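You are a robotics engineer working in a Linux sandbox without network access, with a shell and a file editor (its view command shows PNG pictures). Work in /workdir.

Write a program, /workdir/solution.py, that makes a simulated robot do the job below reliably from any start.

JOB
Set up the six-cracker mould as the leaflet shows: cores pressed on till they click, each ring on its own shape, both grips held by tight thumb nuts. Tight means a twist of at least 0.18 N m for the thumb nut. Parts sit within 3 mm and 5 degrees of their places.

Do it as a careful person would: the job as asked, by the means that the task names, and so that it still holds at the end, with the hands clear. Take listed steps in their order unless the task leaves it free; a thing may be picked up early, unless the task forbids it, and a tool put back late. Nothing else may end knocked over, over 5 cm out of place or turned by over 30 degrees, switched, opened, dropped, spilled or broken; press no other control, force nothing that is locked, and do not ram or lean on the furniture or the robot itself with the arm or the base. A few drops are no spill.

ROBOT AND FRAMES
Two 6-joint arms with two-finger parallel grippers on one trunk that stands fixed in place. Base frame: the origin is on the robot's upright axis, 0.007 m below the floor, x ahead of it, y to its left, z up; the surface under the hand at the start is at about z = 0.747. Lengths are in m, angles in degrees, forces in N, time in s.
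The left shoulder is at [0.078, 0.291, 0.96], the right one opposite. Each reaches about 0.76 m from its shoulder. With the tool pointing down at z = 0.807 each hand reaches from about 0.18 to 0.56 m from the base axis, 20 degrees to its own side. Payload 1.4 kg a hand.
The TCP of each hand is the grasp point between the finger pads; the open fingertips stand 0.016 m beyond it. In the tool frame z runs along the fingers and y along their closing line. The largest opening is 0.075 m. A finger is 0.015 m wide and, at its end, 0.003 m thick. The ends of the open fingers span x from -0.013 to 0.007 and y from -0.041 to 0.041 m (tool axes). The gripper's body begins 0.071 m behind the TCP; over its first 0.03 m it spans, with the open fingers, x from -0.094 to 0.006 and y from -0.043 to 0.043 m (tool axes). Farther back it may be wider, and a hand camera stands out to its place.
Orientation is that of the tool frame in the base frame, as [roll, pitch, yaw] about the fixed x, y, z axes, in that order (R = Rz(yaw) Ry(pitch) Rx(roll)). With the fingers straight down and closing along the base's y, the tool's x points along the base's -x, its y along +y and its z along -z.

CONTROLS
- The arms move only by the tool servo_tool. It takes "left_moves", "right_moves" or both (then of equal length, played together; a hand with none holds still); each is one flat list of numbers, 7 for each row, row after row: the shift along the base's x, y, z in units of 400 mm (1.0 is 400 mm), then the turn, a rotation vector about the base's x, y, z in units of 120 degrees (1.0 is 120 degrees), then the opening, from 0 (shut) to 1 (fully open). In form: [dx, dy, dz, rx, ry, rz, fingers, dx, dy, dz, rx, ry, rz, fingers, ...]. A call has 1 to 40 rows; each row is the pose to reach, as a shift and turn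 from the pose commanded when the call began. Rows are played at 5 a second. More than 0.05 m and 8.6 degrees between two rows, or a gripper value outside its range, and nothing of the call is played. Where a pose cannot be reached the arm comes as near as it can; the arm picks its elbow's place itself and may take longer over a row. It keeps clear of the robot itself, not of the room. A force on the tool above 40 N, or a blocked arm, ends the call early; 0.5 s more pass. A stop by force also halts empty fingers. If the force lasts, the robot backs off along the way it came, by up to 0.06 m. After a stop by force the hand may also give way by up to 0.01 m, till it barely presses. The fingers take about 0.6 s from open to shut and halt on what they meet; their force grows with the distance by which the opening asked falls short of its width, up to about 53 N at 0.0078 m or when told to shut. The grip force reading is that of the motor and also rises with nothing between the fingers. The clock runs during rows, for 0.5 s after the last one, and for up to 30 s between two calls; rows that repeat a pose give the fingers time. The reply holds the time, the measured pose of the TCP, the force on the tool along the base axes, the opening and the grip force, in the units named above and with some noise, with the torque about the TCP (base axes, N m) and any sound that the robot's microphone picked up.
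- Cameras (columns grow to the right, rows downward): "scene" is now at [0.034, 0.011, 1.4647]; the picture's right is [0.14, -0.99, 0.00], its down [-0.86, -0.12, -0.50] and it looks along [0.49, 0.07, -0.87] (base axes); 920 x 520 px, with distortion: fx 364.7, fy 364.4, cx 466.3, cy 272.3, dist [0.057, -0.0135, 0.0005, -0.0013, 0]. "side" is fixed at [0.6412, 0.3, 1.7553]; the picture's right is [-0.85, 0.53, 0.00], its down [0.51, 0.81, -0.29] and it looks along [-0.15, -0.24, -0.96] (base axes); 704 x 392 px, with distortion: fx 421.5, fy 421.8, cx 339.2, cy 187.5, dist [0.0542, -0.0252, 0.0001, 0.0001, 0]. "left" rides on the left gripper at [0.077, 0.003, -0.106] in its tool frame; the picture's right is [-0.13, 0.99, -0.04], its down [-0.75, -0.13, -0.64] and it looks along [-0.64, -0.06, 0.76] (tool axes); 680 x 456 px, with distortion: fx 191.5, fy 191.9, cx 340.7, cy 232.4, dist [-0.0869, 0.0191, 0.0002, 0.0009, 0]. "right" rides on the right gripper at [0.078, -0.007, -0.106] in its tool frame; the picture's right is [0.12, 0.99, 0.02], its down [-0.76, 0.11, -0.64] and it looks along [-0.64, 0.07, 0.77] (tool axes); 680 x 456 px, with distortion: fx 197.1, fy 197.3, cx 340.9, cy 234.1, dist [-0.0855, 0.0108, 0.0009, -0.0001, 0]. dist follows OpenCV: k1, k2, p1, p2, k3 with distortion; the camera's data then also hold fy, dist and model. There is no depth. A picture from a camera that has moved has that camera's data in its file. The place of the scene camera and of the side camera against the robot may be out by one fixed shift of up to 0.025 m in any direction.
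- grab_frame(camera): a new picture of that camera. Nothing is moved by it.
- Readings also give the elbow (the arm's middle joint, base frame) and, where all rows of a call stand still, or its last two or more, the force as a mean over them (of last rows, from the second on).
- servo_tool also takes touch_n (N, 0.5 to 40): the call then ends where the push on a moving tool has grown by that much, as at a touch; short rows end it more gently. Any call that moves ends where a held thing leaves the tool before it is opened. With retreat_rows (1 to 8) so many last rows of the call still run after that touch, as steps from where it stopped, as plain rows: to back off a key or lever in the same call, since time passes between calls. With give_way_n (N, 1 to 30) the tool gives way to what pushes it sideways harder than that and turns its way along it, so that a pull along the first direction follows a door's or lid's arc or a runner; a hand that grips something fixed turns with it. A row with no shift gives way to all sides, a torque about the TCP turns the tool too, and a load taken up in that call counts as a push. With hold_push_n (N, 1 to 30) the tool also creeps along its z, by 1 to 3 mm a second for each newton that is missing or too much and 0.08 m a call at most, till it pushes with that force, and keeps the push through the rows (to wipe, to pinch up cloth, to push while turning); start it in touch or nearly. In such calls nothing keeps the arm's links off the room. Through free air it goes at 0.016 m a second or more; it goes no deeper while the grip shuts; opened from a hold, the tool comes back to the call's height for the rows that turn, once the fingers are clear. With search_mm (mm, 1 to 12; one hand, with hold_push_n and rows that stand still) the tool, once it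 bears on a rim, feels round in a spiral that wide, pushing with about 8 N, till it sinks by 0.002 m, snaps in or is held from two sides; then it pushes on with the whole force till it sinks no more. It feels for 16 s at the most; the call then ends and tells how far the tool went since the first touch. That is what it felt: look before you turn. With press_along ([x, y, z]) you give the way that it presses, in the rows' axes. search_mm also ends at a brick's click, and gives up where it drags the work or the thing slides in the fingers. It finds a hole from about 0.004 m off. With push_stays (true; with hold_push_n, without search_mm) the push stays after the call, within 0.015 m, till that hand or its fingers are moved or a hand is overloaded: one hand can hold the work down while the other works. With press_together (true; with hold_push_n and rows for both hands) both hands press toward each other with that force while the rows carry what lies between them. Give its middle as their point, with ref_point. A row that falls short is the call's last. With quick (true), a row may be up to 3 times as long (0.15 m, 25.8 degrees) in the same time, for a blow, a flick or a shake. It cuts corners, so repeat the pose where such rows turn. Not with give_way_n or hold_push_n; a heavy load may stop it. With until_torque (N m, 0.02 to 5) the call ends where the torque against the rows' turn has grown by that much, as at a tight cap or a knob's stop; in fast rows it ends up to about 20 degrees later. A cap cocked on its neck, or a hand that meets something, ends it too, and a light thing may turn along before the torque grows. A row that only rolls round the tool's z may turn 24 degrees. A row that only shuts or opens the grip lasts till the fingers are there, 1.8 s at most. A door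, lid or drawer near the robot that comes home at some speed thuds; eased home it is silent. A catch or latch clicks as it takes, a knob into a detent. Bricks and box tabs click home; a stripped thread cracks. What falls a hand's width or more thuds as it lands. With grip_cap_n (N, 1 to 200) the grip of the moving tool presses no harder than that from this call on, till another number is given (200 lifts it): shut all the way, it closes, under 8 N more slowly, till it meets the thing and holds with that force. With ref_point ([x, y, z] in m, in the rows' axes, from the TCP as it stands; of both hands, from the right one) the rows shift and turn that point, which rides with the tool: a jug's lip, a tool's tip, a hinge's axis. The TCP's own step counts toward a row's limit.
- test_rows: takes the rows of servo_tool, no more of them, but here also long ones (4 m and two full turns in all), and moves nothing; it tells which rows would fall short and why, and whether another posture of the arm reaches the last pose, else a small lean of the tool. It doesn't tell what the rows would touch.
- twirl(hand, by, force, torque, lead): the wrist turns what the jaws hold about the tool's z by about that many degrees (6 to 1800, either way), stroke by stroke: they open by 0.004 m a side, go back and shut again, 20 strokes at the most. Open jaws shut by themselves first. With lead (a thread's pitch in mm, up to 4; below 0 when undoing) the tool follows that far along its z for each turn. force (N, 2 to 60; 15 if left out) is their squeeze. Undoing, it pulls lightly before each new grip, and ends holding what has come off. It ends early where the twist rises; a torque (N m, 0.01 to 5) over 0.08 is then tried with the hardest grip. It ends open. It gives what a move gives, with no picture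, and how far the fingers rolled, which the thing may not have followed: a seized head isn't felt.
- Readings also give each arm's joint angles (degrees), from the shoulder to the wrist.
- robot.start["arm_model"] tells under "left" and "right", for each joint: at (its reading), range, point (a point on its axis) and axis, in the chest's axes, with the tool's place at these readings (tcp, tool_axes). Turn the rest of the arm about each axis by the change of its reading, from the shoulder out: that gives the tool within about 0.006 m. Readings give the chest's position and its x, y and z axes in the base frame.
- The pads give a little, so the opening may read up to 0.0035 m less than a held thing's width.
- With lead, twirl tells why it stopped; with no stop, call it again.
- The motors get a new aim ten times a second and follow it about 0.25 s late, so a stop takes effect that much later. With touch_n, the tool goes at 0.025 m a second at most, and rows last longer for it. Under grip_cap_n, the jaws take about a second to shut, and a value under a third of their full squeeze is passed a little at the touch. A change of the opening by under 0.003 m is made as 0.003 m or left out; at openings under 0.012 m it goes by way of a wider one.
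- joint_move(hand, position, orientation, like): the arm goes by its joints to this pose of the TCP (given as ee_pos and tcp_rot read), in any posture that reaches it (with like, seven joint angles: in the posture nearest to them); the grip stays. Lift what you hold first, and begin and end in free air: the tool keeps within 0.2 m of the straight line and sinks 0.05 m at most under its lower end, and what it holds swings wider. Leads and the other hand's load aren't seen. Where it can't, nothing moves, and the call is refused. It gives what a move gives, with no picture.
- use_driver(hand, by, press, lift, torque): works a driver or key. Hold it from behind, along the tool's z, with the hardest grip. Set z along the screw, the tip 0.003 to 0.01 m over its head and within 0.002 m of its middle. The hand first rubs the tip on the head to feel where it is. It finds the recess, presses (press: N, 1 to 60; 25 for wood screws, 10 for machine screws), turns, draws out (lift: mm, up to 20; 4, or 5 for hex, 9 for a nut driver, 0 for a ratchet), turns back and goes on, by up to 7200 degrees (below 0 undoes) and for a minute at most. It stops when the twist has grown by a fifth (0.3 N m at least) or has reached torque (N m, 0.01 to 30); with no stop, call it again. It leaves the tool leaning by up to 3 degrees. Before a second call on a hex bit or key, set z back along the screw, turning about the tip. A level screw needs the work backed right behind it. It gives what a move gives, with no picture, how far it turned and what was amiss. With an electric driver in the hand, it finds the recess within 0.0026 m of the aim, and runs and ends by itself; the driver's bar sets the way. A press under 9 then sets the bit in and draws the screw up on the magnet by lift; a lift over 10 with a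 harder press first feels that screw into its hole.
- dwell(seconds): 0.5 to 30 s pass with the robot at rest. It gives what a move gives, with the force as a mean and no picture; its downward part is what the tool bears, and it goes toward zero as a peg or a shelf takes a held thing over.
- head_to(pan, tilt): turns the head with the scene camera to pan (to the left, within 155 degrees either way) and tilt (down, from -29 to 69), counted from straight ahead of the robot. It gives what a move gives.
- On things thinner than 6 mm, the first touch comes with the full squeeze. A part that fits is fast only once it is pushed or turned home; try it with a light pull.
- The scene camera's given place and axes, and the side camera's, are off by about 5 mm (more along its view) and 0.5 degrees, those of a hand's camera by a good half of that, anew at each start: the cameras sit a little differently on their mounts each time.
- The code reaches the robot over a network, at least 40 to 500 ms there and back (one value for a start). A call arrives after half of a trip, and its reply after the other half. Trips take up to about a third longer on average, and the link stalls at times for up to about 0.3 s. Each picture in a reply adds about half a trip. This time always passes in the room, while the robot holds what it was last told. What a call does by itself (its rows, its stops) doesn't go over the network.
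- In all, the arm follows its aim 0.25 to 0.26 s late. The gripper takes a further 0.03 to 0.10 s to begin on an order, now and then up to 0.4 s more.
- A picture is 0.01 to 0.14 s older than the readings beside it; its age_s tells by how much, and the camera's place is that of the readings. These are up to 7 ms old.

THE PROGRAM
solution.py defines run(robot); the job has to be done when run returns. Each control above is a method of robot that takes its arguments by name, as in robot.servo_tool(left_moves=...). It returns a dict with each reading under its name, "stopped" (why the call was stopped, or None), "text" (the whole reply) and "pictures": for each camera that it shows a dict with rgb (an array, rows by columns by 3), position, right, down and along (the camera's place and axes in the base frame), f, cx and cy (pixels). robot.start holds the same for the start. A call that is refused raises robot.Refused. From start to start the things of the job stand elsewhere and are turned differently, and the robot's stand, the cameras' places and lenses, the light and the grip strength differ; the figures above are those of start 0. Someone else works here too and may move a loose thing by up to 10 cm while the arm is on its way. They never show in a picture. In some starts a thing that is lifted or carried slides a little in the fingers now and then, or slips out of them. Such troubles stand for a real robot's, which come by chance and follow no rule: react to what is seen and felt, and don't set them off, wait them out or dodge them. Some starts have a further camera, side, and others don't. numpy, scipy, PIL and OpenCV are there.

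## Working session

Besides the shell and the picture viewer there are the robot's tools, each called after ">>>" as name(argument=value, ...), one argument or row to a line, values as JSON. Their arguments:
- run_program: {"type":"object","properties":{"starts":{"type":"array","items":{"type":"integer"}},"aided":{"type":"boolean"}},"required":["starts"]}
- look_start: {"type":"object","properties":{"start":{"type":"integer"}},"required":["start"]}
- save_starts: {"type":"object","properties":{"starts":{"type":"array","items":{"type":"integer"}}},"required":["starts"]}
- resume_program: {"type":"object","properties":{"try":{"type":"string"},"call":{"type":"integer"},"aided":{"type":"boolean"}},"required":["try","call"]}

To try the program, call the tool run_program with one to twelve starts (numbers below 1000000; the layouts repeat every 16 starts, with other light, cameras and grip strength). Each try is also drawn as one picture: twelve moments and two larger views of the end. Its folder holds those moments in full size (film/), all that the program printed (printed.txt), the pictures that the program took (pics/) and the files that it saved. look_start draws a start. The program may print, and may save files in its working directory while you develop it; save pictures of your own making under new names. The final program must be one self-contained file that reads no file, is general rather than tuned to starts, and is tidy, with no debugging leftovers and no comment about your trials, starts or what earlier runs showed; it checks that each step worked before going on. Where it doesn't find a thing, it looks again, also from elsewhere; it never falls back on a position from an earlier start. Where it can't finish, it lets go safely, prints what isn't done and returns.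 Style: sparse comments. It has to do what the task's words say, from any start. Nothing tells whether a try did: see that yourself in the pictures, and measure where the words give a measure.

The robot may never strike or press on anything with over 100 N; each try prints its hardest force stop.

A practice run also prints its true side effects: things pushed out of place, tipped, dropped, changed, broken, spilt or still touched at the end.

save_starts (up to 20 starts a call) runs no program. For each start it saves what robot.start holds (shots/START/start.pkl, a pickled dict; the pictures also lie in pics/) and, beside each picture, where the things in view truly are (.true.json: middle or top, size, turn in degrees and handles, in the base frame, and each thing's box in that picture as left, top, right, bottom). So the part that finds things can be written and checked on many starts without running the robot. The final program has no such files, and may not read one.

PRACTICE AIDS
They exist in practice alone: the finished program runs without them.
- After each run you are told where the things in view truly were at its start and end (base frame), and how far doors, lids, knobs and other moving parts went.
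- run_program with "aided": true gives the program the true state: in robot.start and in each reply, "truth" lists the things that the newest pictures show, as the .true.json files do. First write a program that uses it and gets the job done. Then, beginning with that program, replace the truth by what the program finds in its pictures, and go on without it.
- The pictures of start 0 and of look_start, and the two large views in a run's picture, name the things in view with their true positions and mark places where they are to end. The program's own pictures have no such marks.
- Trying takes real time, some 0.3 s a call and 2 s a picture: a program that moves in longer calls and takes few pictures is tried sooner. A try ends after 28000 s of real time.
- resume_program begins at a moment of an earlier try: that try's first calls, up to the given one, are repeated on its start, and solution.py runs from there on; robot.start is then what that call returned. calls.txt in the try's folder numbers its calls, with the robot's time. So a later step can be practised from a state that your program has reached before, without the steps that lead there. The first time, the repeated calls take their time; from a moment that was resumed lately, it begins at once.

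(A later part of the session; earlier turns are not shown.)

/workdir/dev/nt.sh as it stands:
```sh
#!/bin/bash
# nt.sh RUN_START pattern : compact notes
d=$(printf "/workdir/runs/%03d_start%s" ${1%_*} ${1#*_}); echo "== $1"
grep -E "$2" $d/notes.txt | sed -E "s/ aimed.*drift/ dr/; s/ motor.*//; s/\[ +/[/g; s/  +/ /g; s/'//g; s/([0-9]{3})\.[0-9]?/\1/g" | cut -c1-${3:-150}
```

>>> run_program(
  starts=[64,65,66,67,68,71,72,73,74,77,78,79],
  aided=true,
)

```text
start 64: the program ran to its end; ended at 612 s after 356 calls; force stops 0; side effects: gm core1 on the floor; picture: runs/034_start64/film.png
truly, at the start (base frame, m): round ring middle [0.702, 0.274, 0.761], turned -53.0 degrees; six-sided ring middle [0.529, 0.263, 0.765], turned -44.0 degrees; square ring middle [0.452, 0.314, 0.765], turned -28.0 degrees; round ring middle [0.447, -0.223, 0.765], turned -37.0 degrees; six-sided ring middle [0.354, -0.178, 0.765], turned 37.0 degrees; square ring middle [0.57, -0.22, 0.765], turned -106.0 degrees; wooden grip middle [0.429, 0.158, 0.765], turned 63.0 degrees; wooden grip middle [0.37, -0.025, 0.765], turned 86.0 degrees; mould core middle [0.393, 0.211, 0.764], turned 46.0 degrees; mould core middle [0.292, 0.14, 0.755], turned -129.0 degrees; mould core middle [0.332, 0.107, 0.768], turned 144.0 degrees; mould core middle [0.322, 0.064, 0.764], turned 60.0 degrees; mould core middle [0.316, -0.01, 0.764], turned 74.0 degrees; mould core middle [0.319, -0.083, 0.764], turned -97.0 degrees; thumb nut middle [0.322, 0.266, 0.754], turned -180.0 degrees; thumb nut middle [0.277, -0.143, 0.763], turned 152.0 degrees
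truly, at the end (base frame, m): round ring middle [0.702, 0.274, 0.761], turned -53.0 degrees; six-sided ring middle [0.529, 0.263, 0.765], turned -44.0 degrees; square ring middle [0.452, 0.314, 0.765], turned -28.0 degrees; round ring middle [0.447, -0.223, 0.765], turned -37.0 degrees; six-sided ring middle [0.354, -0.178, 0.765], turned 37.0 degrees; square ring middle [0.57, -0.22, 0.765], turned -106.0 degrees; wooden grip middle [0.429, 0.158, 0.765], turned 63.0 degrees; wooden grip middle [0.37, -0.025, 0.765], turned 86.0 degrees; mould core middle [0.513, 0.11, 0.79], turned -170.0 degrees; mould core middle [0.463, -0.179, 0.015], turned 140.0 degrees; mould core middle [0.482, -0.037, 0.79], turned 123.0 degrees; mould core middle [0.588, 0.094, 0.79], turned -167.0 degrees; mould core middle [0.498, 0.037, 0.79], turned -158.0 degrees; mould core middle [0.319, -0.085, 0.764], turned -82.0 degrees; thumb nut middle [0.322, 0.266, 0.754], turned -180.0 degrees; thumb nut middle [0.277, -0.143, 0.763], turned 152.0 degrees
Trying again: the fingers did not close on a core
Trying again: a core is not where it was seen
Trying again: a core is not where it was seen
Trying again: a core is not where it was seen
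Trying again: a core is not where it was seen
Trying again: a core is not where it was seen
 0.008)
    ~~~~~~~~~~~^^^^^^^^^^^^^^^^^^^^
  File "solution.py", line 1711, in locate
    raise Trouble(f"a {part.kind} is not where it was seen")
<run_path>.Trouble: a core is not where it was seen

start 65: the program ran to its end; ended at 1095 s after 618 calls; force stops 0; side effects: none; picture: runs/034_start65/film.png
truly, at the start (base frame, m): round ring middle [0.526, 0.242, 0.753], turned 144.0 degrees; six-sided ring middle [0.602, 0.247, 0.753], turned 103.0 degrees; square ring middle [0.754, -0.163, 0.753], turned -113.0 degrees; round ring middle [0.638, -0.179, 0.753], turned 85.0 degrees; six-sided ring middle [0.547, -0.166, 0.753], turned 167.0 degrees; square ring middle [0.727, 0.33, 0.753], turned -179.0 degrees; wooden grip middle [0.519, 0.128, 0.753], turned 96.0 degrees; wooden grip middle [0.513, -0.037, 0.753], turned -83.0 degrees; mould core middle [0.395, 0.223, 0.752], turned 2.0 degrees; mould core middle [0.412, 0.114, 0.752], turned -27.0 degrees; mould core middle [0.433, 0.028, 0.756], turned -123.0 degrees; mould core middle [0.436, -0.013, 0.752], turned 5.0 degrees; mould core middle [0.45, -0.063, 0.752], turned 12.0 degrees; mould core middle [0.478, -0.143, 0.752], turned -82.0 degrees; thumb nut middle [0.427, 0.263, 0.75], turned -147.0 degrees; thumb nut middle [0.519, -0.226, 0.75], turned -138.0 degrees
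truly, at the end (base frame, m): round ring middle [0.533, 0.112, 0.768], turned 141.0 degrees; six-sided ring middle [0.62, 0.046, 0.768], turned 37.0 degrees; square ring middle [0.732, -0.151, 0.768], turned -65.0 degrees; round ring middle [0.628, -0.029, 0.768], turned 84.0 degrees; six-sided ring middle [0.542, 0.037, 0.768], turned -143.0 degrees; square ring middle [0.611, 0.121, 0.768], turned -173.0 degrees; wooden grip middle [0.471, 0.123, 0.753], turned 97.0 degrees; wooden grip middle [0.491, -0.039, 0.753], turned -83.0 degrees; mould core middle [0.534, 0.112, 0.778], turned -144.0 degrees; mould core middle [0.629, -0.029, 0.778], turned -146.0 degrees; mould core middle [0.62, 0.046, 0.778], turned -98.0 degrees; mould core middle [0.552, -0.038, 0.778], turned 128.0 degrees; mould core middle [0.543, 0.037, 0.778], turned -167.0 degrees; mould core middle [0.611, 0.121, 0.778], turned 143.0 degrees; thumb nut middle [0.416, 0.262, 0.75], turned -147.0 degrees; thumb nut middle [0.507, -0.227, 0.75], turned -138.0 degrees
Trying again: a core is not where it was seen
Trying again: the fingers missed the wall of a green ring
Trying again: a green is not where it was seen
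Trying again: no part for the near right green ring can be had
Trying again: a green is not where it was seen
Trying again: no part for the near right green ring can be had
    ~~~~~~~~~~~^^^^^^^^^^^^^^^^^^^^^^^^^^^
  File "solution.py", line 1711, in locate
    raise Trouble(f"a {part.kind} is not where it was seen")
<run_path>.Trouble: a green is not where it was seen

start 66: the program ran to its end; ended at 894 s after 601 calls; force stops 0; side effects: none; picture: runs/034_start66/film.png
truly, at the start (base frame, m): round ring middle [0.391, 0.653, 0.756], turned 146.0 degrees; six-sided ring middle [0.308, 0.602, 0.756], turned 85.0 degrees; square ring middle [0.206, 0.571, 0.756], turned 160.0 degrees; round ring middle [0.611, 0.198, 0.756], turned -159.0 degrees; six-sided ring middle [0.503, 0.168, 0.756], turned -169.0 degrees; square ring middle [0.69, 0.289, 0.756], turned -59.0 degrees; wooden grip middle [0.324, 0.396, 0.756], turned 127.0 degrees; wooden grip middle [0.412, 0.259, 0.756], turned 133.0 degrees; mould core middle [0.204, 0.385, 0.755], turned -61.0 degrees; mould core middle [0.247, 0.347, 0.755], turned 6.0 degrees; mould core middle [0.306, 0.316, 0.755], turned 67.0 degrees; mould core middle [0.312, 0.291, 0.759], turned -175.0 degrees; mould core middle [0.338, 0.25, 0.755], turned 17.0 degrees; mould core middle [0.369, 0.208, 0.755], turned 121.0 degrees; thumb nut middle [0.167, 0.471, 0.753], turned 28.0 degrees; thumb nut middle [0.463, 0.092, 0.753], turned -82.0 degrees
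truly, at the end (base frame, m): round ring middle [0.562, 0.392, 0.773], turned 105.0 degrees; six-sided ring middle [0.511, 0.457, 0.773], turned 68.0 degrees; square ring middle [0.206, 0.571, 0.756], turned 160.0 degrees; round ring middle [0.394, 0.47, 0.773], turned -121.0 degrees; six-sided ring middle [0.445, 0.406, 0.773], turned -112.0 degrees; square ring middle [0.46, 0.522, 0.773], turned -52.0 degrees; wooden grip middle [0.324, 0.395, 0.756], turned 127.0 degrees; wooden grip middle [0.412, 0.259, 0.756], turned 133.0 degrees; mould core middle [0.496, 0.341, 0.783], turned -6.0 degrees; mould core middle [0.512, 0.457, 0.783], turned -77.0 degrees; mould core middle [0.461, 0.522, 0.783], turned -91.0 degrees; mould core middle [0.562, 0.392, 0.783], turned -72.0 degrees; mould core middle [0.445, 0.406, 0.783], turned -92.0 degrees; mould core middle [0.395, 0.47, 0.783], turned -88.0 degrees; thumb nut middle [0.463, 0.092, 0.753], turned -82.0 degrees; metal ring mould middle [0.738, 0.158, 0.746], turned -125.0 degrees
Trying again: there is no room to take a core
Trying again: the fingers did not close on a yellow
Trying again: no part for the near right green ring can be had
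Trying again: no part for the near right green ring can be had
Trying again: no part for the near right green ring can be had
Trying again: no part for the near right green ring can be had
Trying again: no part for the near right green ring can be had
ts)
    ~~~~~~^^^^^^^^^^^^
  File "solution.py", line 2136, in advance
    raise Trouble(f"no part for the {seats[0]} can be had")
<run_path>.Trouble: no part for the near right green ring can be had

start 67: the program ran to its end; ended at 1694 s after 934 calls; force stops 1, the hardest at 40 N; side effects: none; picture: runs/034_start67/film.png
truly, at the start (base frame, m): round ring middle [0.686, -0.18, 0.761], turned -130.0 degrees; six-sided ring middle [0.602, 0.283, 0.761], turned -54.0 degrees; square ring middle [0.511, 0.298, 0.761], turned 112.0 degrees; round ring middle [0.451, 0.26, 0.761], turned 2.0 degrees; six-sided ring middle [0.504, -0.207, 0.761], turned 128.0 degrees; square ring middle [0.574, -0.175, 0.761], turned -72.0 degrees; wooden grip middle [0.434, 0.117, 0.761], turned 76.0 degrees; wooden grip middle [0.469, -0.027, 0.761], turned 94.0 degrees; mould core middle [0.367, 0.211, 0.76], turned -32.0 degrees; mould core middle [0.319, 0.152, 0.751], turned 113.0 degrees; mould core middle [0.365, 0.047, 0.764], turned -99.0 degrees; mould core middle [0.378, 0.014, 0.764], turned -105.0 degrees; mould core middle [0.383, -0.1, 0.76], turned -16.0 degrees; mould core middle [0.407, -0.144, 0.76], turned 12.0 degrees; thumb nut middle [0.389, 0.255, 0.759], turned 92.0 degrees; thumb nut middle [0.43, -0.16, 0.759], turned -57.0 degrees
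truly, at the end (base frame, m): round ring middle [0.617, -0.011, 0.776], turned -122.0 degrees; six-sided ring middle [0.608, 0.059, 0.776], turned -83.0 degrees; square ring middle [0.599, 0.131, 0.776], turned 97.0 degrees; round ring middle [0.525, 0.121, 0.776], turned -20.0 degrees; six-sided ring middle [0.535, 0.05, 0.776], turned 157.0 degrees; square ring middle [0.544, -0.021, 0.776], turned -83.0 degrees; wooden grip middle [0.589, -0.079, 0.776], turned 7.0 degrees; wooden grip middle [0.554, 0.189, 0.776], turned -173.0 degrees; mould core middle [0.544, -0.021, 0.785], turned 124.0 degrees; mould core middle [0.617, -0.012, 0.785], turned -154.0 degrees; mould core middle [0.526, 0.122, 0.785], turned -85.0 degrees; mould core middle [0.535, 0.05, 0.785], turned -82.0 degrees; mould core middle [0.608, 0.06, 0.785], turned 129.0 degrees; mould core middle [0.599, 0.131, 0.785], turned -150.0 degrees; thumb nut middle [0.555, 0.189, 0.792], turned -155.0 degrees; thumb nut middle [0.588, -0.079, 0.792], turned 40.0 degrees
Trying again: the hand does not get to a core
Trying again: stopped in row 3 (right hand): the force on the tool passed its limit at 40 N (the readings are from after the stop); the commanded pose is now the measured one

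start 68: the program ran to its end; ended at 1722 s after 858 calls; force stops 0; side effects: none; picture: runs/034_start68/film.png
truly, at the start (base frame, m): round ring middle [0.467, 0.3, 0.767], turned -84.0 degrees; six-sided ring middle [0.548, 0.281, 0.767], turned -96.0 degrees; square ring middle [0.615, 0.247, 0.767], turned 77.0 degrees; round ring middle [0.439, -0.221, 0.764], turned -111.0 degrees; six-sided ring middle [0.381, -0.138, 0.767], turned -138.0 degrees; square ring middle [0.589, -0.201, 0.765], turned -151.0 degrees; wooden grip middle [0.405, 0.166, 0.767], turned 43.0 degrees; wooden grip middle [0.387, -0.026, 0.767], turned -105.0 degrees; mould core middle [0.347, 0.277, 0.765], turned -12.0 degrees; mould core middle [0.29, 0.192, 0.756], turned 122.0 degrees; mould core middle [0.347, 0.109, 0.765], turned 48.0 degrees; mould core middle [0.341, 0.061, 0.765], turned 150.0 degrees; mould core middle [0.331, 0.036, 0.77], turned -178.0 degrees; mould core middle [0.323, -0.055, 0.765], turned 61.0 degrees; thumb nut middle [0.39, 0.327, 0.764], turned -62.0 degrees; thumb nut middle [0.283, -0.089, 0.764], turned -142.0 degrees
truly, at the end (base frame, m): round ring middle [0.509, 0.138, 0.782], turned -111.0 degrees; six-sided ring middle [0.571, 0.046, 0.782], turned -101.0 degrees; square ring middle [0.586, 0.122, 0.782], turned 79.0 degrees; round ring middle [0.555, -0.03, 0.782], turned -44.0 degrees; six-sided ring middle [0.493, 0.062, 0.782], turned -101.0 degrees; square ring middle [0.478, -0.014, 0.782], turned -101.0 degrees; wooden grip middle [0.503, -0.088, 0.782], turned -11.0 degrees; wooden grip middle [0.561, 0.195, 0.782], turned -12.0 degrees; mould core middle [0.556, -0.029, 0.792], turned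 87.0 degrees; mould core middle [0.494, 0.062, 0.792], turned 0.0 degrees; mould core middle [0.587, 0.122, 0.792], turned 174.0 degrees; mould core middle [0.571, 0.046, 0.792], turned -84.0 degrees; mould core middle [0.478, -0.013, 0.792], turned 148.0 degrees; mould core middle [0.509, 0.138, 0.792], turned -119.0 degrees; thumb nut middle [0.561, 0.195, 0.8], turned -89.0 degrees; thumb nut middle [0.504, -0.087, 0.8], turned 168.0 degrees

start 71: the program ran to its end; ended at 1687 s after 957 calls; force stops 0; side effects: none; picture: runs/034_start71/film.png
truly, at the start (base frame, m): round ring middle [0.685, 0.311, 0.755], turned -26.0 degrees; six-sided ring middle [0.583, 0.3, 0.755], turned 72.0 degrees; square ring middle [0.588, -0.198, 0.755], turned -132.0 degrees; round ring middle [0.451, 0.269, 0.755], turned -106.0 degrees; six-sided ring middle [0.492, -0.261, 0.755], turned -145.0 degrees; square ring middle [0.746, -0.21, 0.755], turned 14.0 degrees; wooden grip middle [0.459, 0.098, 0.755], turned 102.0 degrees; wooden grip middle [0.489, -0.046, 0.755], turned 79.0 degrees; mould core middle [0.366, 0.205, 0.754], turned -39.0 degrees; mould core middle [0.425, 0.112, 0.754], turned 34.0 degrees; mould core middle [0.404, 0.038, 0.758], turned -7.0 degrees; mould core middle [0.424, -0.02, 0.758], turned 28.0 degrees; mould core middle [0.421, -0.077, 0.758], turned -166.0 degrees; mould core middle [0.421, -0.11, 0.758], turned -89.0 degrees; thumb nut middle [0.37, 0.286, 0.752], turned 60.0 degrees; thumb nut middle [0.436, -0.198, 0.752], turned 114.0 degrees
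truly, at the end (base frame, m): round ring middle [0.638, -0.036, 0.771], turned -20.0 degrees; six-sided ring middle [0.629, 0.043, 0.771], turned 36.0 degrees; square ring middle [0.557, -0.045, 0.771], turned -174.0 degrees; round ring middle [0.54, 0.113, 0.771], turned -121.0 degrees; six-sided ring middle [0.549, 0.034, 0.771], turned -84.0 degrees; square ring middle [0.62, 0.121, 0.771], turned 96.0 degrees; wooden grip middle [0.572, 0.185, 0.771], turned -174.0 degrees; wooden grip middle [0.606, -0.109, 0.771], turned 7.0 degrees; mould core middle [0.621, 0.121, 0.781], turned -126.0 degrees; mould core middle [0.629, 0.042, 0.781], turned -93.0 degrees; mould core middle [0.557, -0.045, 0.781], turned -36.0 degrees; mould core middle [0.638, -0.036, 0.781], turned -109.0 degrees; mould core middle [0.549, 0.034, 0.781], turned -143.0 degrees; mould core middle [0.54, 0.112, 0.781], turned -63.0 degrees; thumb nut middle [0.573, 0.185, 0.788], turned 110.0 degrees; thumb nut middle [0.123, 0.107, 0.054], turned 146.0 degrees
Trying again: a pose is out of reach
Trying again: a pose is out of reach
Trying again: stopped in row 5 (right hand): the held thing left the tool; the commanded pose is now the measured one
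Trying again: the right nut has left its place
Trying again: a nut is not where it was seen
Trying again: a nut is not where it was seen
Trying again: no part for the right nut can be had
Trying again: no part for the right nut can be had
ion(*arguments)
    ~~~~~~^^^^^^^^^^^^
  File "solution.py", line 2136, in advance
    raise Trouble(f"no part for the {seats[0]} can be had")
<run_path>.Trouble: no part for the right nut can be had

start 72: the program ran to its end; ended at 1998 s after 1415 calls; force stops 0; side effects: none; picture: runs/034_start72/film.png
truly, at the start (base frame, m): round ring middle [0.728, 0.065, 0.763], turned -46.0 degrees; six-sided ring middle [0.63, -0.36, 0.763], turned -85.0 degrees; square ring middle [0.581, 0.121, 0.763], turned 152.0 degrees; round ring middle [0.508, -0.363, 0.763], turned 65.0 degrees; six-sided ring middle [0.653, 0.072, 0.763], turned 95.0 degrees; square ring middle [0.694, -0.394, 0.763], turned 58.0 degrees; wooden grip middle [0.515, -0.062, 0.763], turned 98.0 degrees; wooden grip middle [0.514, -0.244, 0.763], turned 91.0 degrees; mould core middle [0.421, -0.003, 0.753], turned -99.0 degrees; mould core middle [0.405, -0.082, 0.753], turned 113.0 degrees; mould core middle [0.435, -0.131, 0.762], turned 28.0 degrees; mould core middle [0.478, -0.139, 0.766], turned 131.0 degrees; mould core middle [0.481, -0.26, 0.762], turned 22.0 degrees; mould core middle [0.45, -0.307, 0.762], turned 28.0 degrees; thumb nut middle [0.427, 0.056, 0.754], turned -147.0 degrees; thumb nut middle [0.44, -0.378, 0.761], turned -8.0 degrees
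truly, at the end (base frame, m): round ring middle [0.693, -0.226, 0.779], turned -57.0 degrees; six-sided ring middle [0.623, -0.143, 0.779], turned -36.0 degrees; square ring middle [0.707, -0.075, 0.779], turned 175.0 degrees; round ring middle [0.631, -0.069, 0.779], turned 93.0 degrees; six-sided ring middle [0.7, -0.15, 0.779], turned 85.0 degrees; square ring middle [0.616, -0.219, 0.779], turned 85.0 degrees; wooden grip middle [0.649, -0.288, 0.779], turned -6.0 degrees; wooden grip middle [0.559, -0.389, 0.763], turned -150.0 degrees; mould core middle [0.616, -0.219, 0.788], turned 107.0 degrees; mould core middle [0.623, -0.144, 0.788], turned 175.0 degrees; mould core middle [0.63, -0.068, 0.788], turned -166.0 degrees; mould core middle [0.694, -0.226, 0.788], turned 77.0 degrees; mould core middle [0.7, -0.15, 0.788], turned -154.0 degrees; mould core middle [0.707, -0.075, 0.788], turned -170.0 degrees; thumb nut middle [0.536, 0.065, 0.761], turned 172.0 degrees; thumb nut middle [0.486, -0.386, 0.761], turned -6.0 degrees
Trying again: a green does not get to its place
Trying again: there is no room to take a yellow
Trying again: the fingers did not close on the plate
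Trying again: a grip does not get to its place
Trying again: a grip does not get to its place
Trying again: a grip does not get to its place
Trying again: a grip does not get to its place
Trying again: a grip does not get to its place
^^^^^^^^^^^^^^^^^^^^^^^^^^^^^^^^^^^^^^^^
  File "solution.py", line 2089, in deliver
    raise Trouble(f"a {part.kind} does not get to its place")
<run_path>.Trouble: a grip does not get to its place

start 73: the program ran to its end; ended at 222 s after 126 calls; force stops 0; side effects: none; picture: runs/034_start73/film.png
truly, at the start (base frame, m): round ring middle [0.679, 0.222, 0.752], turned -143.0 degrees; six-sided ring middle [0.606, 0.209, 0.752], turned -127.0 degrees; square ring middle [0.487, 0.237, 0.752], turned 57.0 degrees; round ring middle [0.557, -0.271, 0.752], turned 48.0 degrees; six-sided ring middle [0.483, -0.234, 0.752], turned -98.0 degrees; square ring middle [0.677, -0.283, 0.752], turned 77.0 degrees; wooden grip middle [0.466, 0.083, 0.752], turned 97.0 degrees; wooden grip middle [0.465, -0.09, 0.752], turned 72.0 degrees; mould core middle [0.416, 0.155, 0.751], turned -12.0 degrees; mould core middle [0.369, 0.125, 0.751], turned 96.0 degrees; mould core middle [0.387, 0.025, 0.751], turned -17.0 degrees; mould core middle [0.389, -0.017, 0.755], turned 151.0 degrees; mould core middle [0.385, -0.093, 0.755], turned 63.0 degrees; mould core middle [0.391, -0.135, 0.751], turned -53.0 degrees; thumb nut middle [0.432, 0.254, 0.749], turned -15.0 degrees; thumb nut middle [0.397, -0.178, 0.749], turned -105.0 degrees
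truly, at the end (base frame, m): round ring middle [0.679, 0.222, 0.752], turned -143.0 degrees; six-sided ring middle [0.606, 0.209, 0.752], turned -127.0 degrees; square ring middle [0.487, 0.237, 0.752], turned 57.0 degrees; round ring middle [0.557, -0.271, 0.752], turned 48.0 degrees; six-sided ring middle [0.483, -0.234, 0.752], turned -98.0 degrees; square ring middle [0.677, -0.283, 0.752], turned 77.0 degrees; wooden grip middle [0.466, 0.083, 0.752], turned 97.0 degrees; wooden grip middle [0.465, -0.09, 0.752], turned 72.0 degrees; mould core middle [0.416, 0.155, 0.751], turned -12.0 degrees; mould core middle [0.369, 0.125, 0.751], turned 96.0 degrees; mould core middle [0.387, 0.025, 0.751], turned -17.0 degrees; mould core middle [0.389, -0.017, 0.755], turned 151.0 degrees; mould core middle [0.385, -0.093, 0.755], turned 63.0 degrees; mould core middle [0.391, -0.135, 0.751], turned -53.0 degrees; thumb nut middle [0.432, 0.254, 0.749], turned -15.0 degrees; thumb nut middle [0.397, -0.178, 0.749], turned -105.0 degrees
Trying again: there is no room to take a core
Trying again: there is no room to take a core
Trying again: there is no room to take a core
Trying again: there is no room to take a core
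Trying again: there is no room to take a core
.007)
    ~~~~~~~~~~~^^^^^^^^^^^^^^^^^^^^^^
  File "solution.py", line 1711, in locate
    raise Trouble(f"a {part.kind} is not where it was seen")
<run_path>.Trouble: a core is not where it was seen

start 74: the program ran to its end; ended at 2105 s after 1075 calls; force stops 0; side effects: none; picture: runs/034_start74/film.png
truly, at the start (base frame, m): round ring middle [0.771, 0.159, 0.762], turned -91.0 degrees; six-sided ring middle [0.624, 0.132, 0.762], turned 30.0 degrees; square ring middle [0.555, 0.154, 0.762], turned -88.0 degrees; round ring middle [0.601, -0.365, 0.762], turned -42.0 degrees; six-sided ring middle [0.48, -0.336, 0.762], turned 117.0 degrees; square ring middle [0.708, -0.341, 0.762], turned 100.0 degrees; wooden grip middle [0.51, 0.021, 0.762], turned -124.0 degrees; wooden grip middle [0.502, -0.17, 0.762], turned -129.0 degrees; mould core middle [0.437, 0.067, 0.761], turned 62.0 degrees; mould core middle [0.455, -0.003, 0.761], turned -17.0 degrees; mould core middle [0.435, -0.054, 0.761], turned -40.0 degrees; mould core middle [0.449, -0.097, 0.765], turned 160.0 degrees; mould core middle [0.458, -0.123, 0.761], turned -14.0 degrees; mould core middle [0.433, -0.182, 0.761], turned 26.0 degrees; thumb nut middle [0.435, 0.22, 0.76], turned 18.0 degrees; thumb nut middle [0.413, -0.242, 0.76], turned -17.0 degrees
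truly, at the end (base frame, m): round ring middle [0.607, -0.007, 0.778], turned -129.0 degrees; six-sided ring middle [0.676, -0.089, 0.778], turned 25.0 degrees; square ring middle [0.684, -0.015, 0.778], turned -95.0 degrees; round ring middle [0.67, -0.164, 0.778], turned -30.0 degrees; six-sided ring middle [0.6, -0.082, 0.778], turned -155.0 degrees; square ring middle [0.593, -0.157, 0.778], turned 175.0 degrees; wooden grip middle [0.651, 0.055, 0.778], turned -5.0 degrees; wooden grip middle [0.624, -0.225, 0.778], turned 174.0 degrees; mould core middle [0.669, -0.164, 0.787], turned -166.0 degrees; mould core middle [0.683, -0.014, 0.787], turned -139.0 degrees; mould core middle [0.606, -0.007, 0.787], turned -143.0 degrees; mould core middle [0.592, -0.157, 0.787], turned 70.0 degrees; mould core middle [0.676, -0.089, 0.787], turned 178.0 degrees; mould core middle [0.599, -0.082, 0.787], turned 126.0 degrees; thumb nut middle [0.651, 0.055, 0.794], turned -58.0 degrees; thumb nut middle [0.624, -0.226, 0.794], turned -79.0 degrees
Trying again: a core is not where it was seen
Trying again: there is no room to take a green

start 77: the program ran to its end; ended at 1752 s after 812 calls; force stops 0; side effects: none; picture: runs/034_start77/film.png
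truly, at the start (base frame, m): round ring middle [0.697, -0.03, 0.762], turned -116.0 degrees; six-sided ring middle [0.565, -0.003, 0.765], turned -139.0 degrees; square ring middle [0.509, -0.493, 0.765], turned 164.0 degrees; round ring middle [0.45, -0.021, 0.765], turned 164.0 degrees; six-sided ring middle [0.407, -0.451, 0.765], turned 161.0 degrees; square ring middle [0.613, -0.535, 0.765], turned -32.0 degrees; wooden grip middle [0.438, -0.173, 0.765], turned -88.0 degrees; wooden grip middle [0.415, -0.333, 0.765], turned 86.0 degrees; mould core middle [0.372, -0.127, 0.764], turned -30.0 degrees; mould core middle [0.3, -0.17, 0.755], turned 177.0 degrees; mould core middle [0.352, -0.249, 0.769], turned -17.0 degrees; mould core middle [0.36, -0.292, 0.764], turned -12.0 degrees; mould core middle [0.328, -0.315, 0.769], turned -10.0 degrees; mould core middle [0.325, -0.427, 0.764], turned -46.0 degrees; thumb nut middle [0.374, -0.044, 0.763], turned 67.0 degrees; thumb nut middle [0.34, -0.454, 0.763], turned -7.0 degrees
truly, at the end (base frame, m): round ring middle [0.591, -0.351, 0.782], turned -89.0 degrees; six-sided ring middle [0.515, -0.262, 0.782], turned -155.0 degrees; square ring middle [0.507, -0.343, 0.782], turned 174.0 degrees; round ring middle [0.522, -0.181, 0.782], turned 129.0 degrees; six-sided ring middle [0.598, -0.269, 0.782], turned -155.0 degrees; square ring middle [0.605, -0.189, 0.782], turned -5.0 degrees; wooden grip middle [0.571, -0.115, 0.782], turned 175.0 degrees; wooden grip middle [0.542, -0.417, 0.782], turned 175.0 degrees; mould core middle [0.606, -0.189, 0.793], turned 94.0 degrees; mould core middle [0.591, -0.35, 0.793], turned 14.0 degrees; mould core middle [0.523, -0.181, 0.793], turned -12.0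 degrees; mould core middle [0.598, -0.27, 0.793], turned 170.0 degrees; mould core middle [0.508, -0.343, 0.793], turned -20.0 degrees; mould core middle [0.515, -0.262, 0.793], turned -109.0 degrees; thumb nut middle [0.543, -0.417, 0.8], turned 101.0 degrees; thumb nut middle [0.571, -0.114, 0.8], turned 132.0 degrees
Trying again: the fingers missed the wall of a yellow ring

start 78: the program ran to its end; ended at 892 s after 586 calls; force stops 0; side effects: none; picture: runs/034_start78/film.png
truly, at the start (base frame, m): round ring middle [0.748, 0.341, 0.747], turned 97.0 degrees; six-sided ring middle [0.592, 0.312, 0.75], turned 22.0 degrees; square ring middle [0.506, 0.322, 0.75], turned 57.0 degrees; round ring middle [0.692, -0.183, 0.75], turned -96.0 degrees; six-sided ring middle [0.577, -0.132, 0.75], turned 57.0 degrees; square ring middle [0.789, -0.125, 0.75], turned -34.0 degrees; wooden grip middle [0.506, 0.184, 0.75], turned -86.0 degrees; wooden grip middle [0.539, -0.024, 0.75], turned 89.0 degrees; mould core middle [0.438, 0.188, 0.749], turned 38.0 degrees; mould core middle [0.382, 0.163, 0.741], turned -117.0 degrees; mould core middle [0.429, 0.096, 0.753], turned 24.0 degrees; mould core middle [0.437, 0.026, 0.753], turned 149.0 degrees; mould core middle [0.472, -0.031, 0.749], turned -18.0 degrees; mould core middle [0.468, -0.087, 0.753], turned 35.0 degrees; thumb nut middle [0.419, 0.363, 0.748], turned 128.0 degrees; thumb nut middle [0.497, -0.162, 0.748], turned -35.0 degrees
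truly, at the end (base frame, m): round ring middle [0.506, 0.155, 0.767], turned 60.0 degrees; six-sided ring middle [0.515, 0.076, 0.767], turned -23.0 degrees; square ring middle [0.587, 0.164, 0.767], turned 96.0 degrees; round ring middle [0.605, 0.006, 0.767], turned -89.0 degrees; six-sided ring middle [0.596, 0.085, 0.767], turned 36.0 degrees; square ring middle [0.809, -0.115, 0.742], turned -63.0 degrees; wooden grip middle [0.44, 0.176, 0.75], turned -84.0 degrees; wooden grip middle [0.463, -0.032, 0.75], turned 96.0 degrees; mould core middle [0.524, -0.003, 0.777], turned -121.0 degrees; mould core middle [0.507, 0.154, 0.777], turned -128.0 degrees; mould core middle [0.515, 0.076, 0.777], turned 51.0 degrees; mould core middle [0.587, 0.164, 0.777], turned -167.0 degrees; mould core middle [0.596, 0.085, 0.777], turned 153.0 degrees; mould core middle [0.605, 0.006, 0.777], turned 10.0 degrees; thumb nut middle [0.402, 0.362, 0.748], turned 128.0 degrees; thumb nut middle [0.479, -0.164, 0.748], turned -35.0 degrees
Trying again: a core is not where it was seen
Trying again: the fingers missed the wall of a green ring
Trying again: a green ring is out of reach
Trying again: a green ring is out of reach
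Trying again: a green ring is out of reach
Trying again: a green ring is out of reach
~~~~~~~~~~~~~~~~~~~~~~~~~~~~~~~~~~~~~~~~~~~~^^^^^
  File "solution.py", line 1497, in by_wall
    raise Trouble(f"a {ring.kind} ring is out of reach")
<run_path>.Trouble: a green ring is out of reach

start 79: the program ran to its end; ended at 1873 s after 1123 calls; force stops 0; side effects: none; picture: runs/034_start79/film.png
truly, at the start (base frame, m): round ring middle [0.635, 0.226, 0.767], turned -86.0 degrees; six-sided ring middle [0.768, 0.289, 0.767], turned 142.0 degrees; square ring middle [0.522, 0.235, 0.767], turned 96.0 degrees; round ring middle [0.664, -0.234, 0.767], turned 177.0 degrees; six-sided ring middle [0.562, -0.26, 0.767], turned 77.0 degrees; square ring middle [0.762, -0.219, 0.767], turned -95.0 degrees; wooden grip middle [0.55, 0.08, 0.767], turned -71.0 degrees; wooden grip middle [0.534, -0.113, 0.767], turned 129.0 degrees; mould core middle [0.425, 0.169, 0.766], turned -15.0 degrees; mould core middle [0.431, 0.122, 0.766], turned -177.0 degrees; mould core middle [0.461, 0.061, 0.766], turned 12.0 degrees; mould core middle [0.467, -0.023, 0.766], turned 52.0 degrees; mould core middle [0.455, -0.076, 0.766], turned -162.0 degrees; mould core middle [0.47, -0.115, 0.766], turned -97.0 degrees; thumb nut middle [0.442, 0.251, 0.764], turned 112.0 degrees; thumb nut middle [0.451, -0.251, 0.764], turned -161.0 degrees
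truly, at the end (base frame, m): round ring middle [0.632, 0.081, 0.783], turned -108.0 degrees; six-sided ring middle [0.714, 0.004, 0.783], turned 151.0 degrees; square ring middle [0.713, 0.082, 0.783], turned 91.0 degrees; round ring middle [0.715, -0.074, 0.783], turned -169.0 degrees; six-sided ring middle [0.634, 0.003, 0.783], turned 151.0 degrees; square ring middle [0.635, -0.076, 0.783], turned -89.0 degrees; wooden grip middle [0.67, 0.15, 0.783], turned 2.0 degrees; wooden grip middle [0.677, -0.143, 0.783], turned 0.0 degrees; mould core middle [0.634, -0.075, 0.793], turned 147.0 degrees; mould core middle [0.715, -0.074, 0.793], turned 109.0 degrees; mould core middle [0.712, 0.083, 0.793], turned -66.0 degrees; mould core middle [0.632, 0.081, 0.793], turned -139.0 degrees; mould core middle [0.633, 0.003, 0.793], turned 110.0 degrees; mould core middle [0.713, 0.004, 0.793], turned 65.0 degrees; thumb nut middle [0.671, 0.15, 0.8], turned 8.0 degrees; thumb nut middle [0.676, -0.143, 0.8], turned 107.0 degrees
Trying again: the hand does not get to a core
Trying again: there is no room to take a grip
Trying again: there is no room to take a grip
Trying again: stopped in row 2 (right hand): the held thing left the tool; the commanded pose is now the measured one
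```

```bash
cd /workdir
bash dev/nt.sh 34_73 '.' 190 | tail -42; echo; bash dev/nt.sh 34_64 '.' 170 | grep -B16 -A6 "did not close"
```

```text
MOVE 111 core [370 130 751] tilt 91 cost 2.4 (right, 45, -243, None, [389, -251, 764], -225, 40)
 align 3 [-4.5 1.5 0. ]
 locate core [-6.4 9.6 -7.5] tilt 96 merit 0.46
TROUBLE 114 there is no room to take a core [advance, <genexpr>, deliver, take, regrasp]
plate [-0. 0.1 0. 0. -0. 0.1] 0.98
STATE 119 0 0 0 0
 align 4 [1.5 3. 0. ]
 locate core [-2. -5.7 1.2] tilt 5 merit 0.32
 hole left standing cos 0.60 dark -0.07
MOVE 123 core [371 124 748] tilt 5 cost 0.0 (right, 25, 56, near right core, [583, -98.6, 790], 27, 25)
 align 4 [-1.5 0. 0. ]
 locate core [7.6 6.5 -0.2] tilt 3 merit 0.26
TROUBLE 126 a core is not where it was seen [advance, <genexpr>, deliver, take, locate]
Traceback (most recent call last):
 File "solution.py", line 2305, in run
 job.assemble()
 ~~~~~~~~~~~~^^
 File "solution.py", line 2186, in assemble
 self.complete(step)
 ~~~~~~~~~~~~~^^^^^^
 File "solution.py", line 2167, in complete
 if self.attempt(self.advance, step):
 ~~~~~~~~~~~~^^^^^^^^^^^^^^^^^^^^
 File "solution.py", line 2142, in attempt
 action(*arguments)
 ~~~~~~^^^^^^^^^^^^
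 File "solution.py", line 2132, in advance
 if any(self.deliver(part, [seat for seat in seats if seat.kind == part.kind]) for part in parts) or any(map(self.free, parts)):
 ~~~^^^^^^^^^^^^^^^^^^^^^^^^^^^^^^^^^^^^^^^^^^^^^^^^^^^^^^^^^^^^^^^^^^^^^^^^^^^^^^^^^^^^^^^^^^
 File "solution.py", line 2132, in <genexpr>
 if any(self.deliver(part, [seat for seat in seats if seat.kind == part.kind]) for part in parts) or any(map(self.free, parts)):
 ~~~~~~~~~~~~^^^^^^^^^^^^^^^^^^^^^^^^^^^^^^^^^^^^^^^^^^^^^^^^^^^^^^^^^^
 File "solution.py", line 2082, in deliver
 self.take(move)
 ~~~~~~~~~^^^^^^
 File "solution.py", line 1751, in take
 self.locate(part, [first], 0.007)
 ~~~~~~~~~~~^^^^^^^^^^^^^^^^^^^^^^
 File "solution.py", line 1711, in locate
 raise Trouble(f"a {part.kind} is not where it was seen")
<run_path>.Trouble: a core is not where it was seen
END calls 126 t 222 real 210 cpu 23 not done: [far left core, far middle core, far right core, near left core, near middle core, near right core, far left green ring, far middle pink ring, f

calibration left 12 12 True
calibration right 12 12 True
k 0.963 draw 0.000 board [165 286]
plate [-0. -0. 0. 0. 0. 0.2] 0.99
STATE 59 0 0 0 0
 align 4 [-4.5 3. 0. ]
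 locate core [1.5 -2.3 2.9] tilt 90 merit 0.74
 locate core [0.2 -0.1 -0. ] tilt 90 merit 0.56
 hole right lying cos 0.67 dark -0.20
MOVE 65 core [288 145 761] tilt 90 cost 2.6 (left, -35, -129, None, [359, 171, 780], 45, 50)
 align 4 [0. -3. 0.]
 locate core [-0.4 0.2 -2.9] tilt 90 merit 0.57
 locate core [0. -1.1 2.1] tilt 90 merit 0.56
 landed [-0.3 -4.2 -2.6] opening 30.3
 locate core [0.4 1. 1.2] tilt 90 merit 0.13
 landed [0.4 -2. -0.1] opening 30.3
TROUBLE 75 the fingers did not close on a core [advance, <genexpr>, deliver, take]
plate [-0. -0. 0. 0. 0. -0.2] 0.99
audit 82 MISSED core [0.463, -0.179, 0.015] t90; EXTRA core [0.492 -0.288 0.759]
STATE 83 0 0 0 0
 align 4 [0. 1.5 0. ]
 locate core [-0.8 -0.1 0.4] tilt 0 merit 0.52
 hole left standing cos 0.70 dark -0.03
```

```bash
cd /workdir && cat dev/ms.py dev/tr.py dev/lg.py; python3 dev/ms.py 5 34_64:59-76 34_73:60-100; python3 dev/tr.py 34_64 core 59 82 | cut -c1-250 | head -20
```

```text
# ms.py cols RUN:n[:label] ... -> dev/t.png   (n may be lo-hi)
from common import *
import sys
cols=int(sys.argv[1]);ims=[]
for a in sys.argv[2:]:
    r,n,*l=a.split(':');lo,hi=(n.split('-')*2)[:2] if '-' not in n else n.split('-')
    for f in sorted(glob.glob(rundir(r)+'/snaps/*.jpg')):
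        _,m,lab=os.path.basename(f)[:-4].split('_')
        if int(lo)<=int(m)<=int(hi) and (lab in l[0].split(',') if l else lab not in('plate','survey')):
            im=cv2.imread(f);cv2.putText(im,r,(3,im.shape[0]-5),0,.45,(0,255,255));ims.append(im)
ims=ims[:42];S=min(max(i.shape[0] for i in ims),1500//min(cols,len(ims)));ims=[cv2.resize(i,(S,S),interpolation=cv2.INTER_AREA) for i in ims];cols=min(cols,len(ims))
while len(ims)%cols: ims.append(np.zeros((S,S,3),np.uint8))
cv2.imwrite('/workdir/dev/t.png',np.vstack([np.hstack(ims[j:j+cols]) for j in range(0,len(ims),cols)]))
from common import *
import sys
L=pickles(rundir(sys.argv[1])+'/log.pkl'); names=sys.argv[2].split(','); lo,hi=(int(sys.argv[3]),int(sys.argv[4])) if len(sys.argv)>3 else (0,1e9)
for n,name,k,r in L:
    if lo<=n<=hi and r.get('truth') and name in('grab_frame','start'):
        print(n,[(t['name'][-4:],t['centre'],{a:b for a,b in t.items() if a not in('name','centre','box','size')}) for t in r['truth'] if any(x in t['name'] for x in names)])
from common import *
import sys
L=pickles(rundir(sys.argv[1])+'/log.pkl');a=sys.argv[2];lo,hi=int(sys.argv[3]),int(sys.argv[4])
for n,name,k,r in L:
    if lo<=n<=hi:
        if a+'_ee_pos' not in r: print(n,name,k.get('camera'),r.get('refused',''));continue
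        print(n,name[:6],len(k.get(a+'_moves',[]))//7,r['t'],r[a+'_ee_pos'],np.delete(r[a+'_joint angles'],2),r[a+'_contact_force'],r[a+'_torque'],r[a+'_finger_gap'],(r['stopped'] or '')[:60],[l for l in r['text'].splitlines() if l.startswith('heard')])
61 [('core', [0.393, 0.211, 0.764], {'yaw': 46.0, 'tilt': 90, 'foot_top_z': [0.756, 0.773]}), ('core', [0.292, 0.14, 0.755], {'yaw': -129.0, 'tilt': 90, 'foot_top_z': [0.747, 0.764]}), ('core', [0.332, 0.107, 0.768], {'yaw': 144.0, 'tilt': 0, 'foot_t
63 [('core', [0.393, 0.211, 0.764], {'yaw': 46.0, 'tilt': 90, 'foot_top_z': [0.756, 0.773]}), ('core', [0.292, 0.14, 0.755], {'yaw': -129.0, 'tilt': 90, 'foot_top_z': [0.747, 0.764]}), ('core', [0.332, 0.107, 0.768], {'yaw': 144.0, 'tilt': 0, 'foot_t
65 [('core', [0.393, 0.211, 0.764], {'yaw': 46.0, 'tilt': 90, 'foot_top_z': [0.756, 0.773]}), ('core', [0.292, 0.14, 0.755], {'yaw': -129.0, 'tilt': 90, 'foot_top_z': [0.747, 0.764]}), ('core', [0.332, 0.107, 0.768], {'yaw': 144.0, 'tilt': 0, 'foot_t
68 [('core', [0.393, 0.211, 0.764], {'yaw': 46.0, 'tilt': 90, 'foot_top_z': [0.756, 0.773]}), ('core', [0.292, 0.14, 0.755], {'yaw': -129.0, 'tilt': 90, 'foot_top_z': [0.747, 0.764]}), ('core', [0.332, 0.107, 0.768], {'yaw': 144.0, 'tilt': 0, 'foot_t
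71 [('core', [0.393, 0.211, 0.764], {'yaw': 46.0, 'tilt': 90, 'foot_top_z': [0.756, 0.773]}), ('core', [0.292, 0.14, 0.755], {'yaw': -129.0, 'tilt': 90, 'foot_top_z': [0.747, 0.764]}), ('core', [0.332, 0.107, 0.768], {'yaw': 144.0, 'tilt': 0, 'foot_t
74 [('core', [0.393, 0.211, 0.764], {'yaw': 46.0, 'tilt': 90, 'foot_top_z': [0.756, 0.773]}), ('core', [0.451, -0.169, 0.015], {'yaw': -40.0, 'tilt': 90, 'foot_top_z': [0.003, 0.027]}), ('core', [0.332, 0.107, 0.768], {'yaw': 144.0, 'tilt': 0, 'foot_
82 [('core', [0.393, 0.211, 0.764], {'yaw': 46.0, 'tilt': 90, 'foot_top_z': [0.756, 0.773]}), ('core', [0.463, -0.179, 0.015], {'yaw': 140.0, 'tilt': 90, 'foot_top_z': [0.003, 0.027]}), ('core', [0.332, 0.107, 0.768], {'yaw': 144.0, 'tilt': 0, 'foot_
```

View /workdir/dev/t.png

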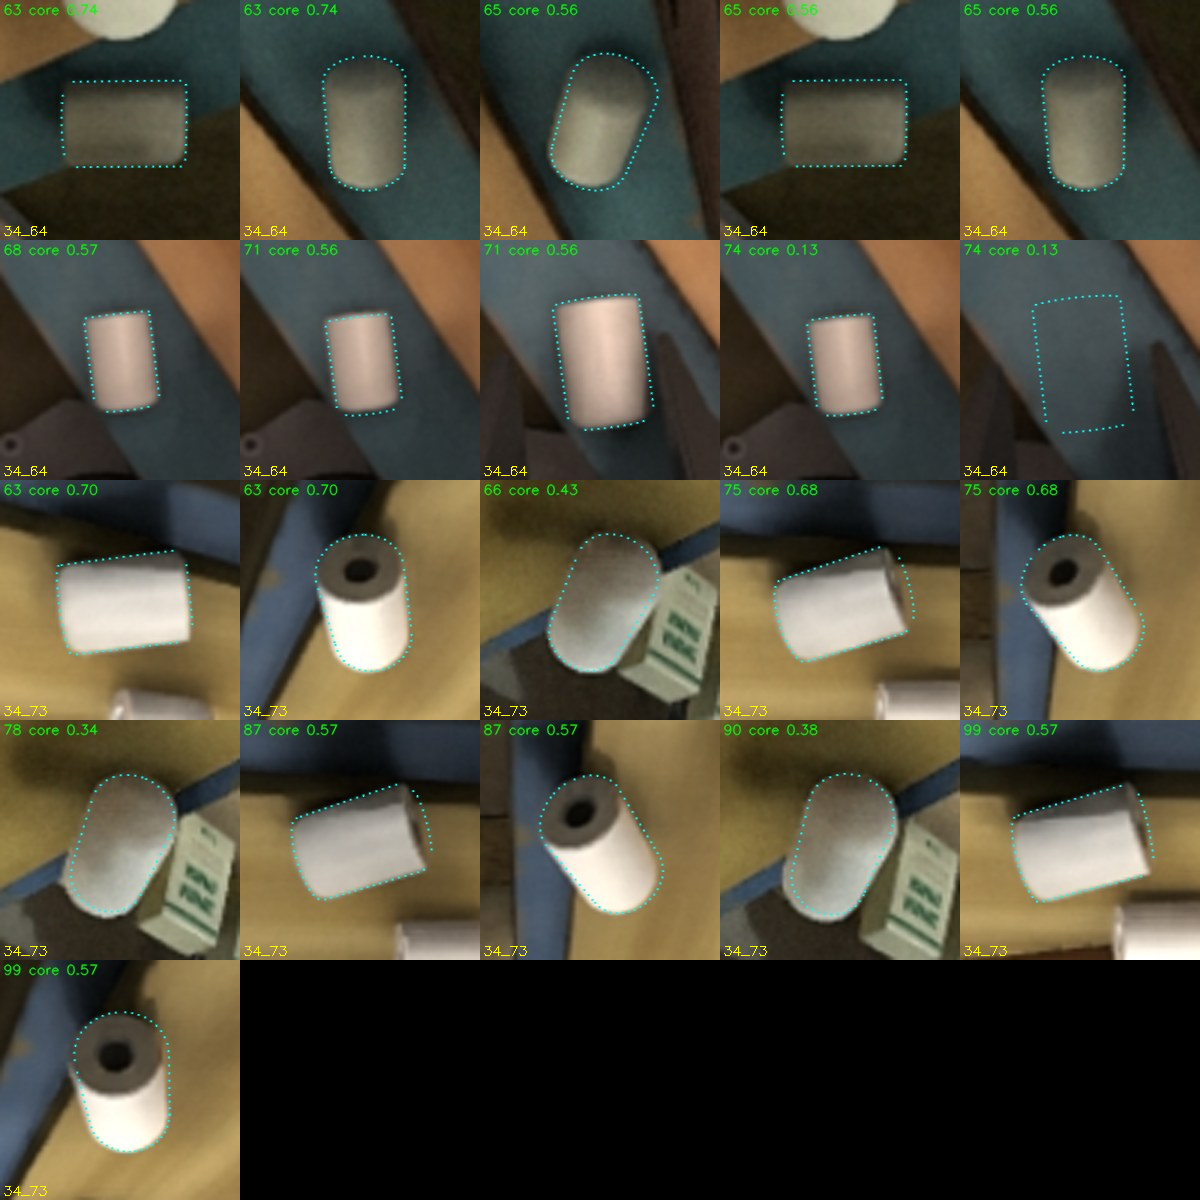

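```bash
cd /workdir && for r in 65 71 72 74 77 78 79 67; do echo "== $r"; bash dev/nt.sh 34_$r '.' 130 | grep -A12 "^wall" | grep -vE "STATE|^plate|align|audit|peck|plate seen|MOVE|landed" | awk '/set down|TROUBLE/{print;skip=1;next} /^wall/{skip=0} !skip' | head -16; done; python3 dev/ms.py 6 34_65:0-2000:wall 34_77:0-2000:wall 34_78:0-2000:wall 34_71:0-2000:wall 34_74:0-2000:wall 34_79:0-2000:wall
```

```text
== 65
wall green right distance 0.690 lean [40. 0. 90.] cost 4.1 4.5 [565 -184 762]
 locate green [-2.6 -3.6 -0.2] tilt 0 merit 0.79
wall green right distance 0.687 lean [35. 0. 90.] cost 4.0 4.4 [565 -184 762]
 at wall [1.7 -0.3 2.8]
TROUBLE 558 the fingers missed the wall of a green ring [advance, free, fetch]
wall green right distance 0.695 lean [40. 0. 90.] cost 3.1 3.5 [565 -184 762]
TROUBLE 568 a green is not where it was seen [advance, free, fetch, locate]
TROUBLE 586 no part for the near right green ring can be had [advance]
wall green right distance 0.695 lean [40. 0. 90.] cost 3.1 3.5 [565 -184 762]
TROUBLE 593 a green is not where it was seen [advance, free, fetch, locate]
TROUBLE 611 no part for the near right green ring can be had [advance]
wall green right distance 0.695 lean [40. 0. -90.] cost 3.1 3.5 [570 -202 762]
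TROUBLE 618 a green is not where it was seen [advance, free, fetch, locate]
== 71
== 72
wall yellow left distance 0.702 lean [40. 0. 90.] cost 3.1 3.4 [544 109 773]
 locate yellow [-9.4 4.4 -0.1] tilt 0 merit 0.75
wall yellow left distance 0.691 lean [35. 0. 90.] cost 3.0 3.2 [544 109 773]
 at wall [1.5 1.3 1. ]
 wall gap 3.2 [5. -0.7 5.9]
 held [-0.7 0.1 -5.1] [0.1 4.2 0.1] merit 0.72 gap -0.4
 held [0.6 0.1 -0.9] [0.1 -0.2 -0. ] merit 0.82 gap -0.4
 set down [-0.2 -1.5 2.6] tilt 3
== 74
wall yellow left distance 0.710 lean [40. 0. 90.] cost 3.2 3.5 [561 169 772]
 locate yellow [-2.1 -2.8 -1.2] tilt 1 merit 0.86
wall yellow left distance 0.709 lean [40. 0. 90.] cost 3.2 3.5 [561 169 772]
 at wall [0.2 0.2 2.2]
 wall gap 3.4 [4.8 -0. 6.6]
 held [-0.5 0.2 -4.8] [-0. 7. 0.4] merit 0.73 gap -0.2
 held [0.4 0.2 -0.8] [0. 0.5 0. ] merit 0.86 gap -0.2
 set down [-0.6 -0.6 2.6] tilt 6
== 77
wall yellow right distance 0.681 lean [35. 0. 90.] cost 2.8 3.2 [432 -50.2 778]
 locate yellow [2.4 -1.1 -2.7] tilt 11 merit 0.84
wall yellow right distance 0.683 lean [35. 0. 90.] cost 2.8 3.2 [432 -50.2 778]
 at wall [1.5 -0.8 1. ]
TROUBLE 464 the fingers missed the wall of a yellow ring [advance, free, fetch]
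wall yellow right distance 0.709 lean [40. 0. 90.] cost 3.2 3.6 [432 -50.2 778]
 locate yellow [2. -1. -2.3] tilt 1 merit 0.80
wall yellow right distance 0.710 lean [40. 0. 90.] cost 3.2 3.7 [432 -50.2 778]
 at wall [0.3 0.1 2.1]
 wall gap 3.8 [3.4 -0.7 7.5]
 held [0.1 0. -4.6] [0.1 3.6 0.2] merit 0.61 gap -0.0
 held [0.1 0.1 -0.2] [0.1 0.3 -0. ] merit 0.94 gap -0.0
 set down [-0. -0.5 4. ] tilt 3
== 78
wall yellow left distance 0.689 lean [35. 0. -90.] cost 2.9 3.2 [570 316 762]
 locate yellow [1.5 4.5 -8.1] tilt 1 merit 0.27
wall yellow left distance 0.691 lean [35. 0. -90.] cost 4.2 4.4 [570 316 762]
 at wall [-0.7 -0.1 -1. ]
 wall gap 3.5 [2.8 3. 4.3]
 held [0.1 -0.1 -3.8] [-0. 7.8 -0.3] merit 0.54 gap -0.2
 held [-0.2 -0.1 -0.2] [-0.1 1.5 0.1] merit 0.86 gap -0.2
 set down [-0.2 0.3 0.7] tilt 8
wall green right distance 0.766 lean [65. 0. -90.] cost 6.2 6.5 [536 -177 762]
 locate green [-12.1 7.9 -1.6] tilt 8 merit 0.66
wall green right distance 0.756 lean [65. 0. -90.] cost 6.0 6.2 [536 -177 762]
 at wall [0.5 -0.6 2.2]
TROUBLE 562 the fingers missed the wall of a green ring [advance, free, fetch]
TROUBLE 570 a green ring is out of reach [advance, free, fetch, by_wall]
TROUBLE 574 a green ring is out of reach [advance, free, fetch, by_wall]
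== 79
wall pink left distance 0.708 lean [40. 0. -90.] cost 3.7 3.9 [550 224 777]
 locate pink [-1.1 0.6 -0.7] tilt 1 merit 0.96
wall pink left distance 0.707 lean [40. 0. -90.] cost 3.7 3.9 [550 224 777]
 at wall [0.5 0.9 4.3]
 wall gap 2.1 [2. 2.1 4.9]
 held [-1.1 -0.2 -4.2] [0.1 0.2 -0.2] merit 0.89 gap -1.6
 held [0.3 -0.2 -0.6] [0. -0.2 -0.1] merit 0.95 gap -1.6
 set down [0.5 -0.2 3.1] tilt 0
== 67
```

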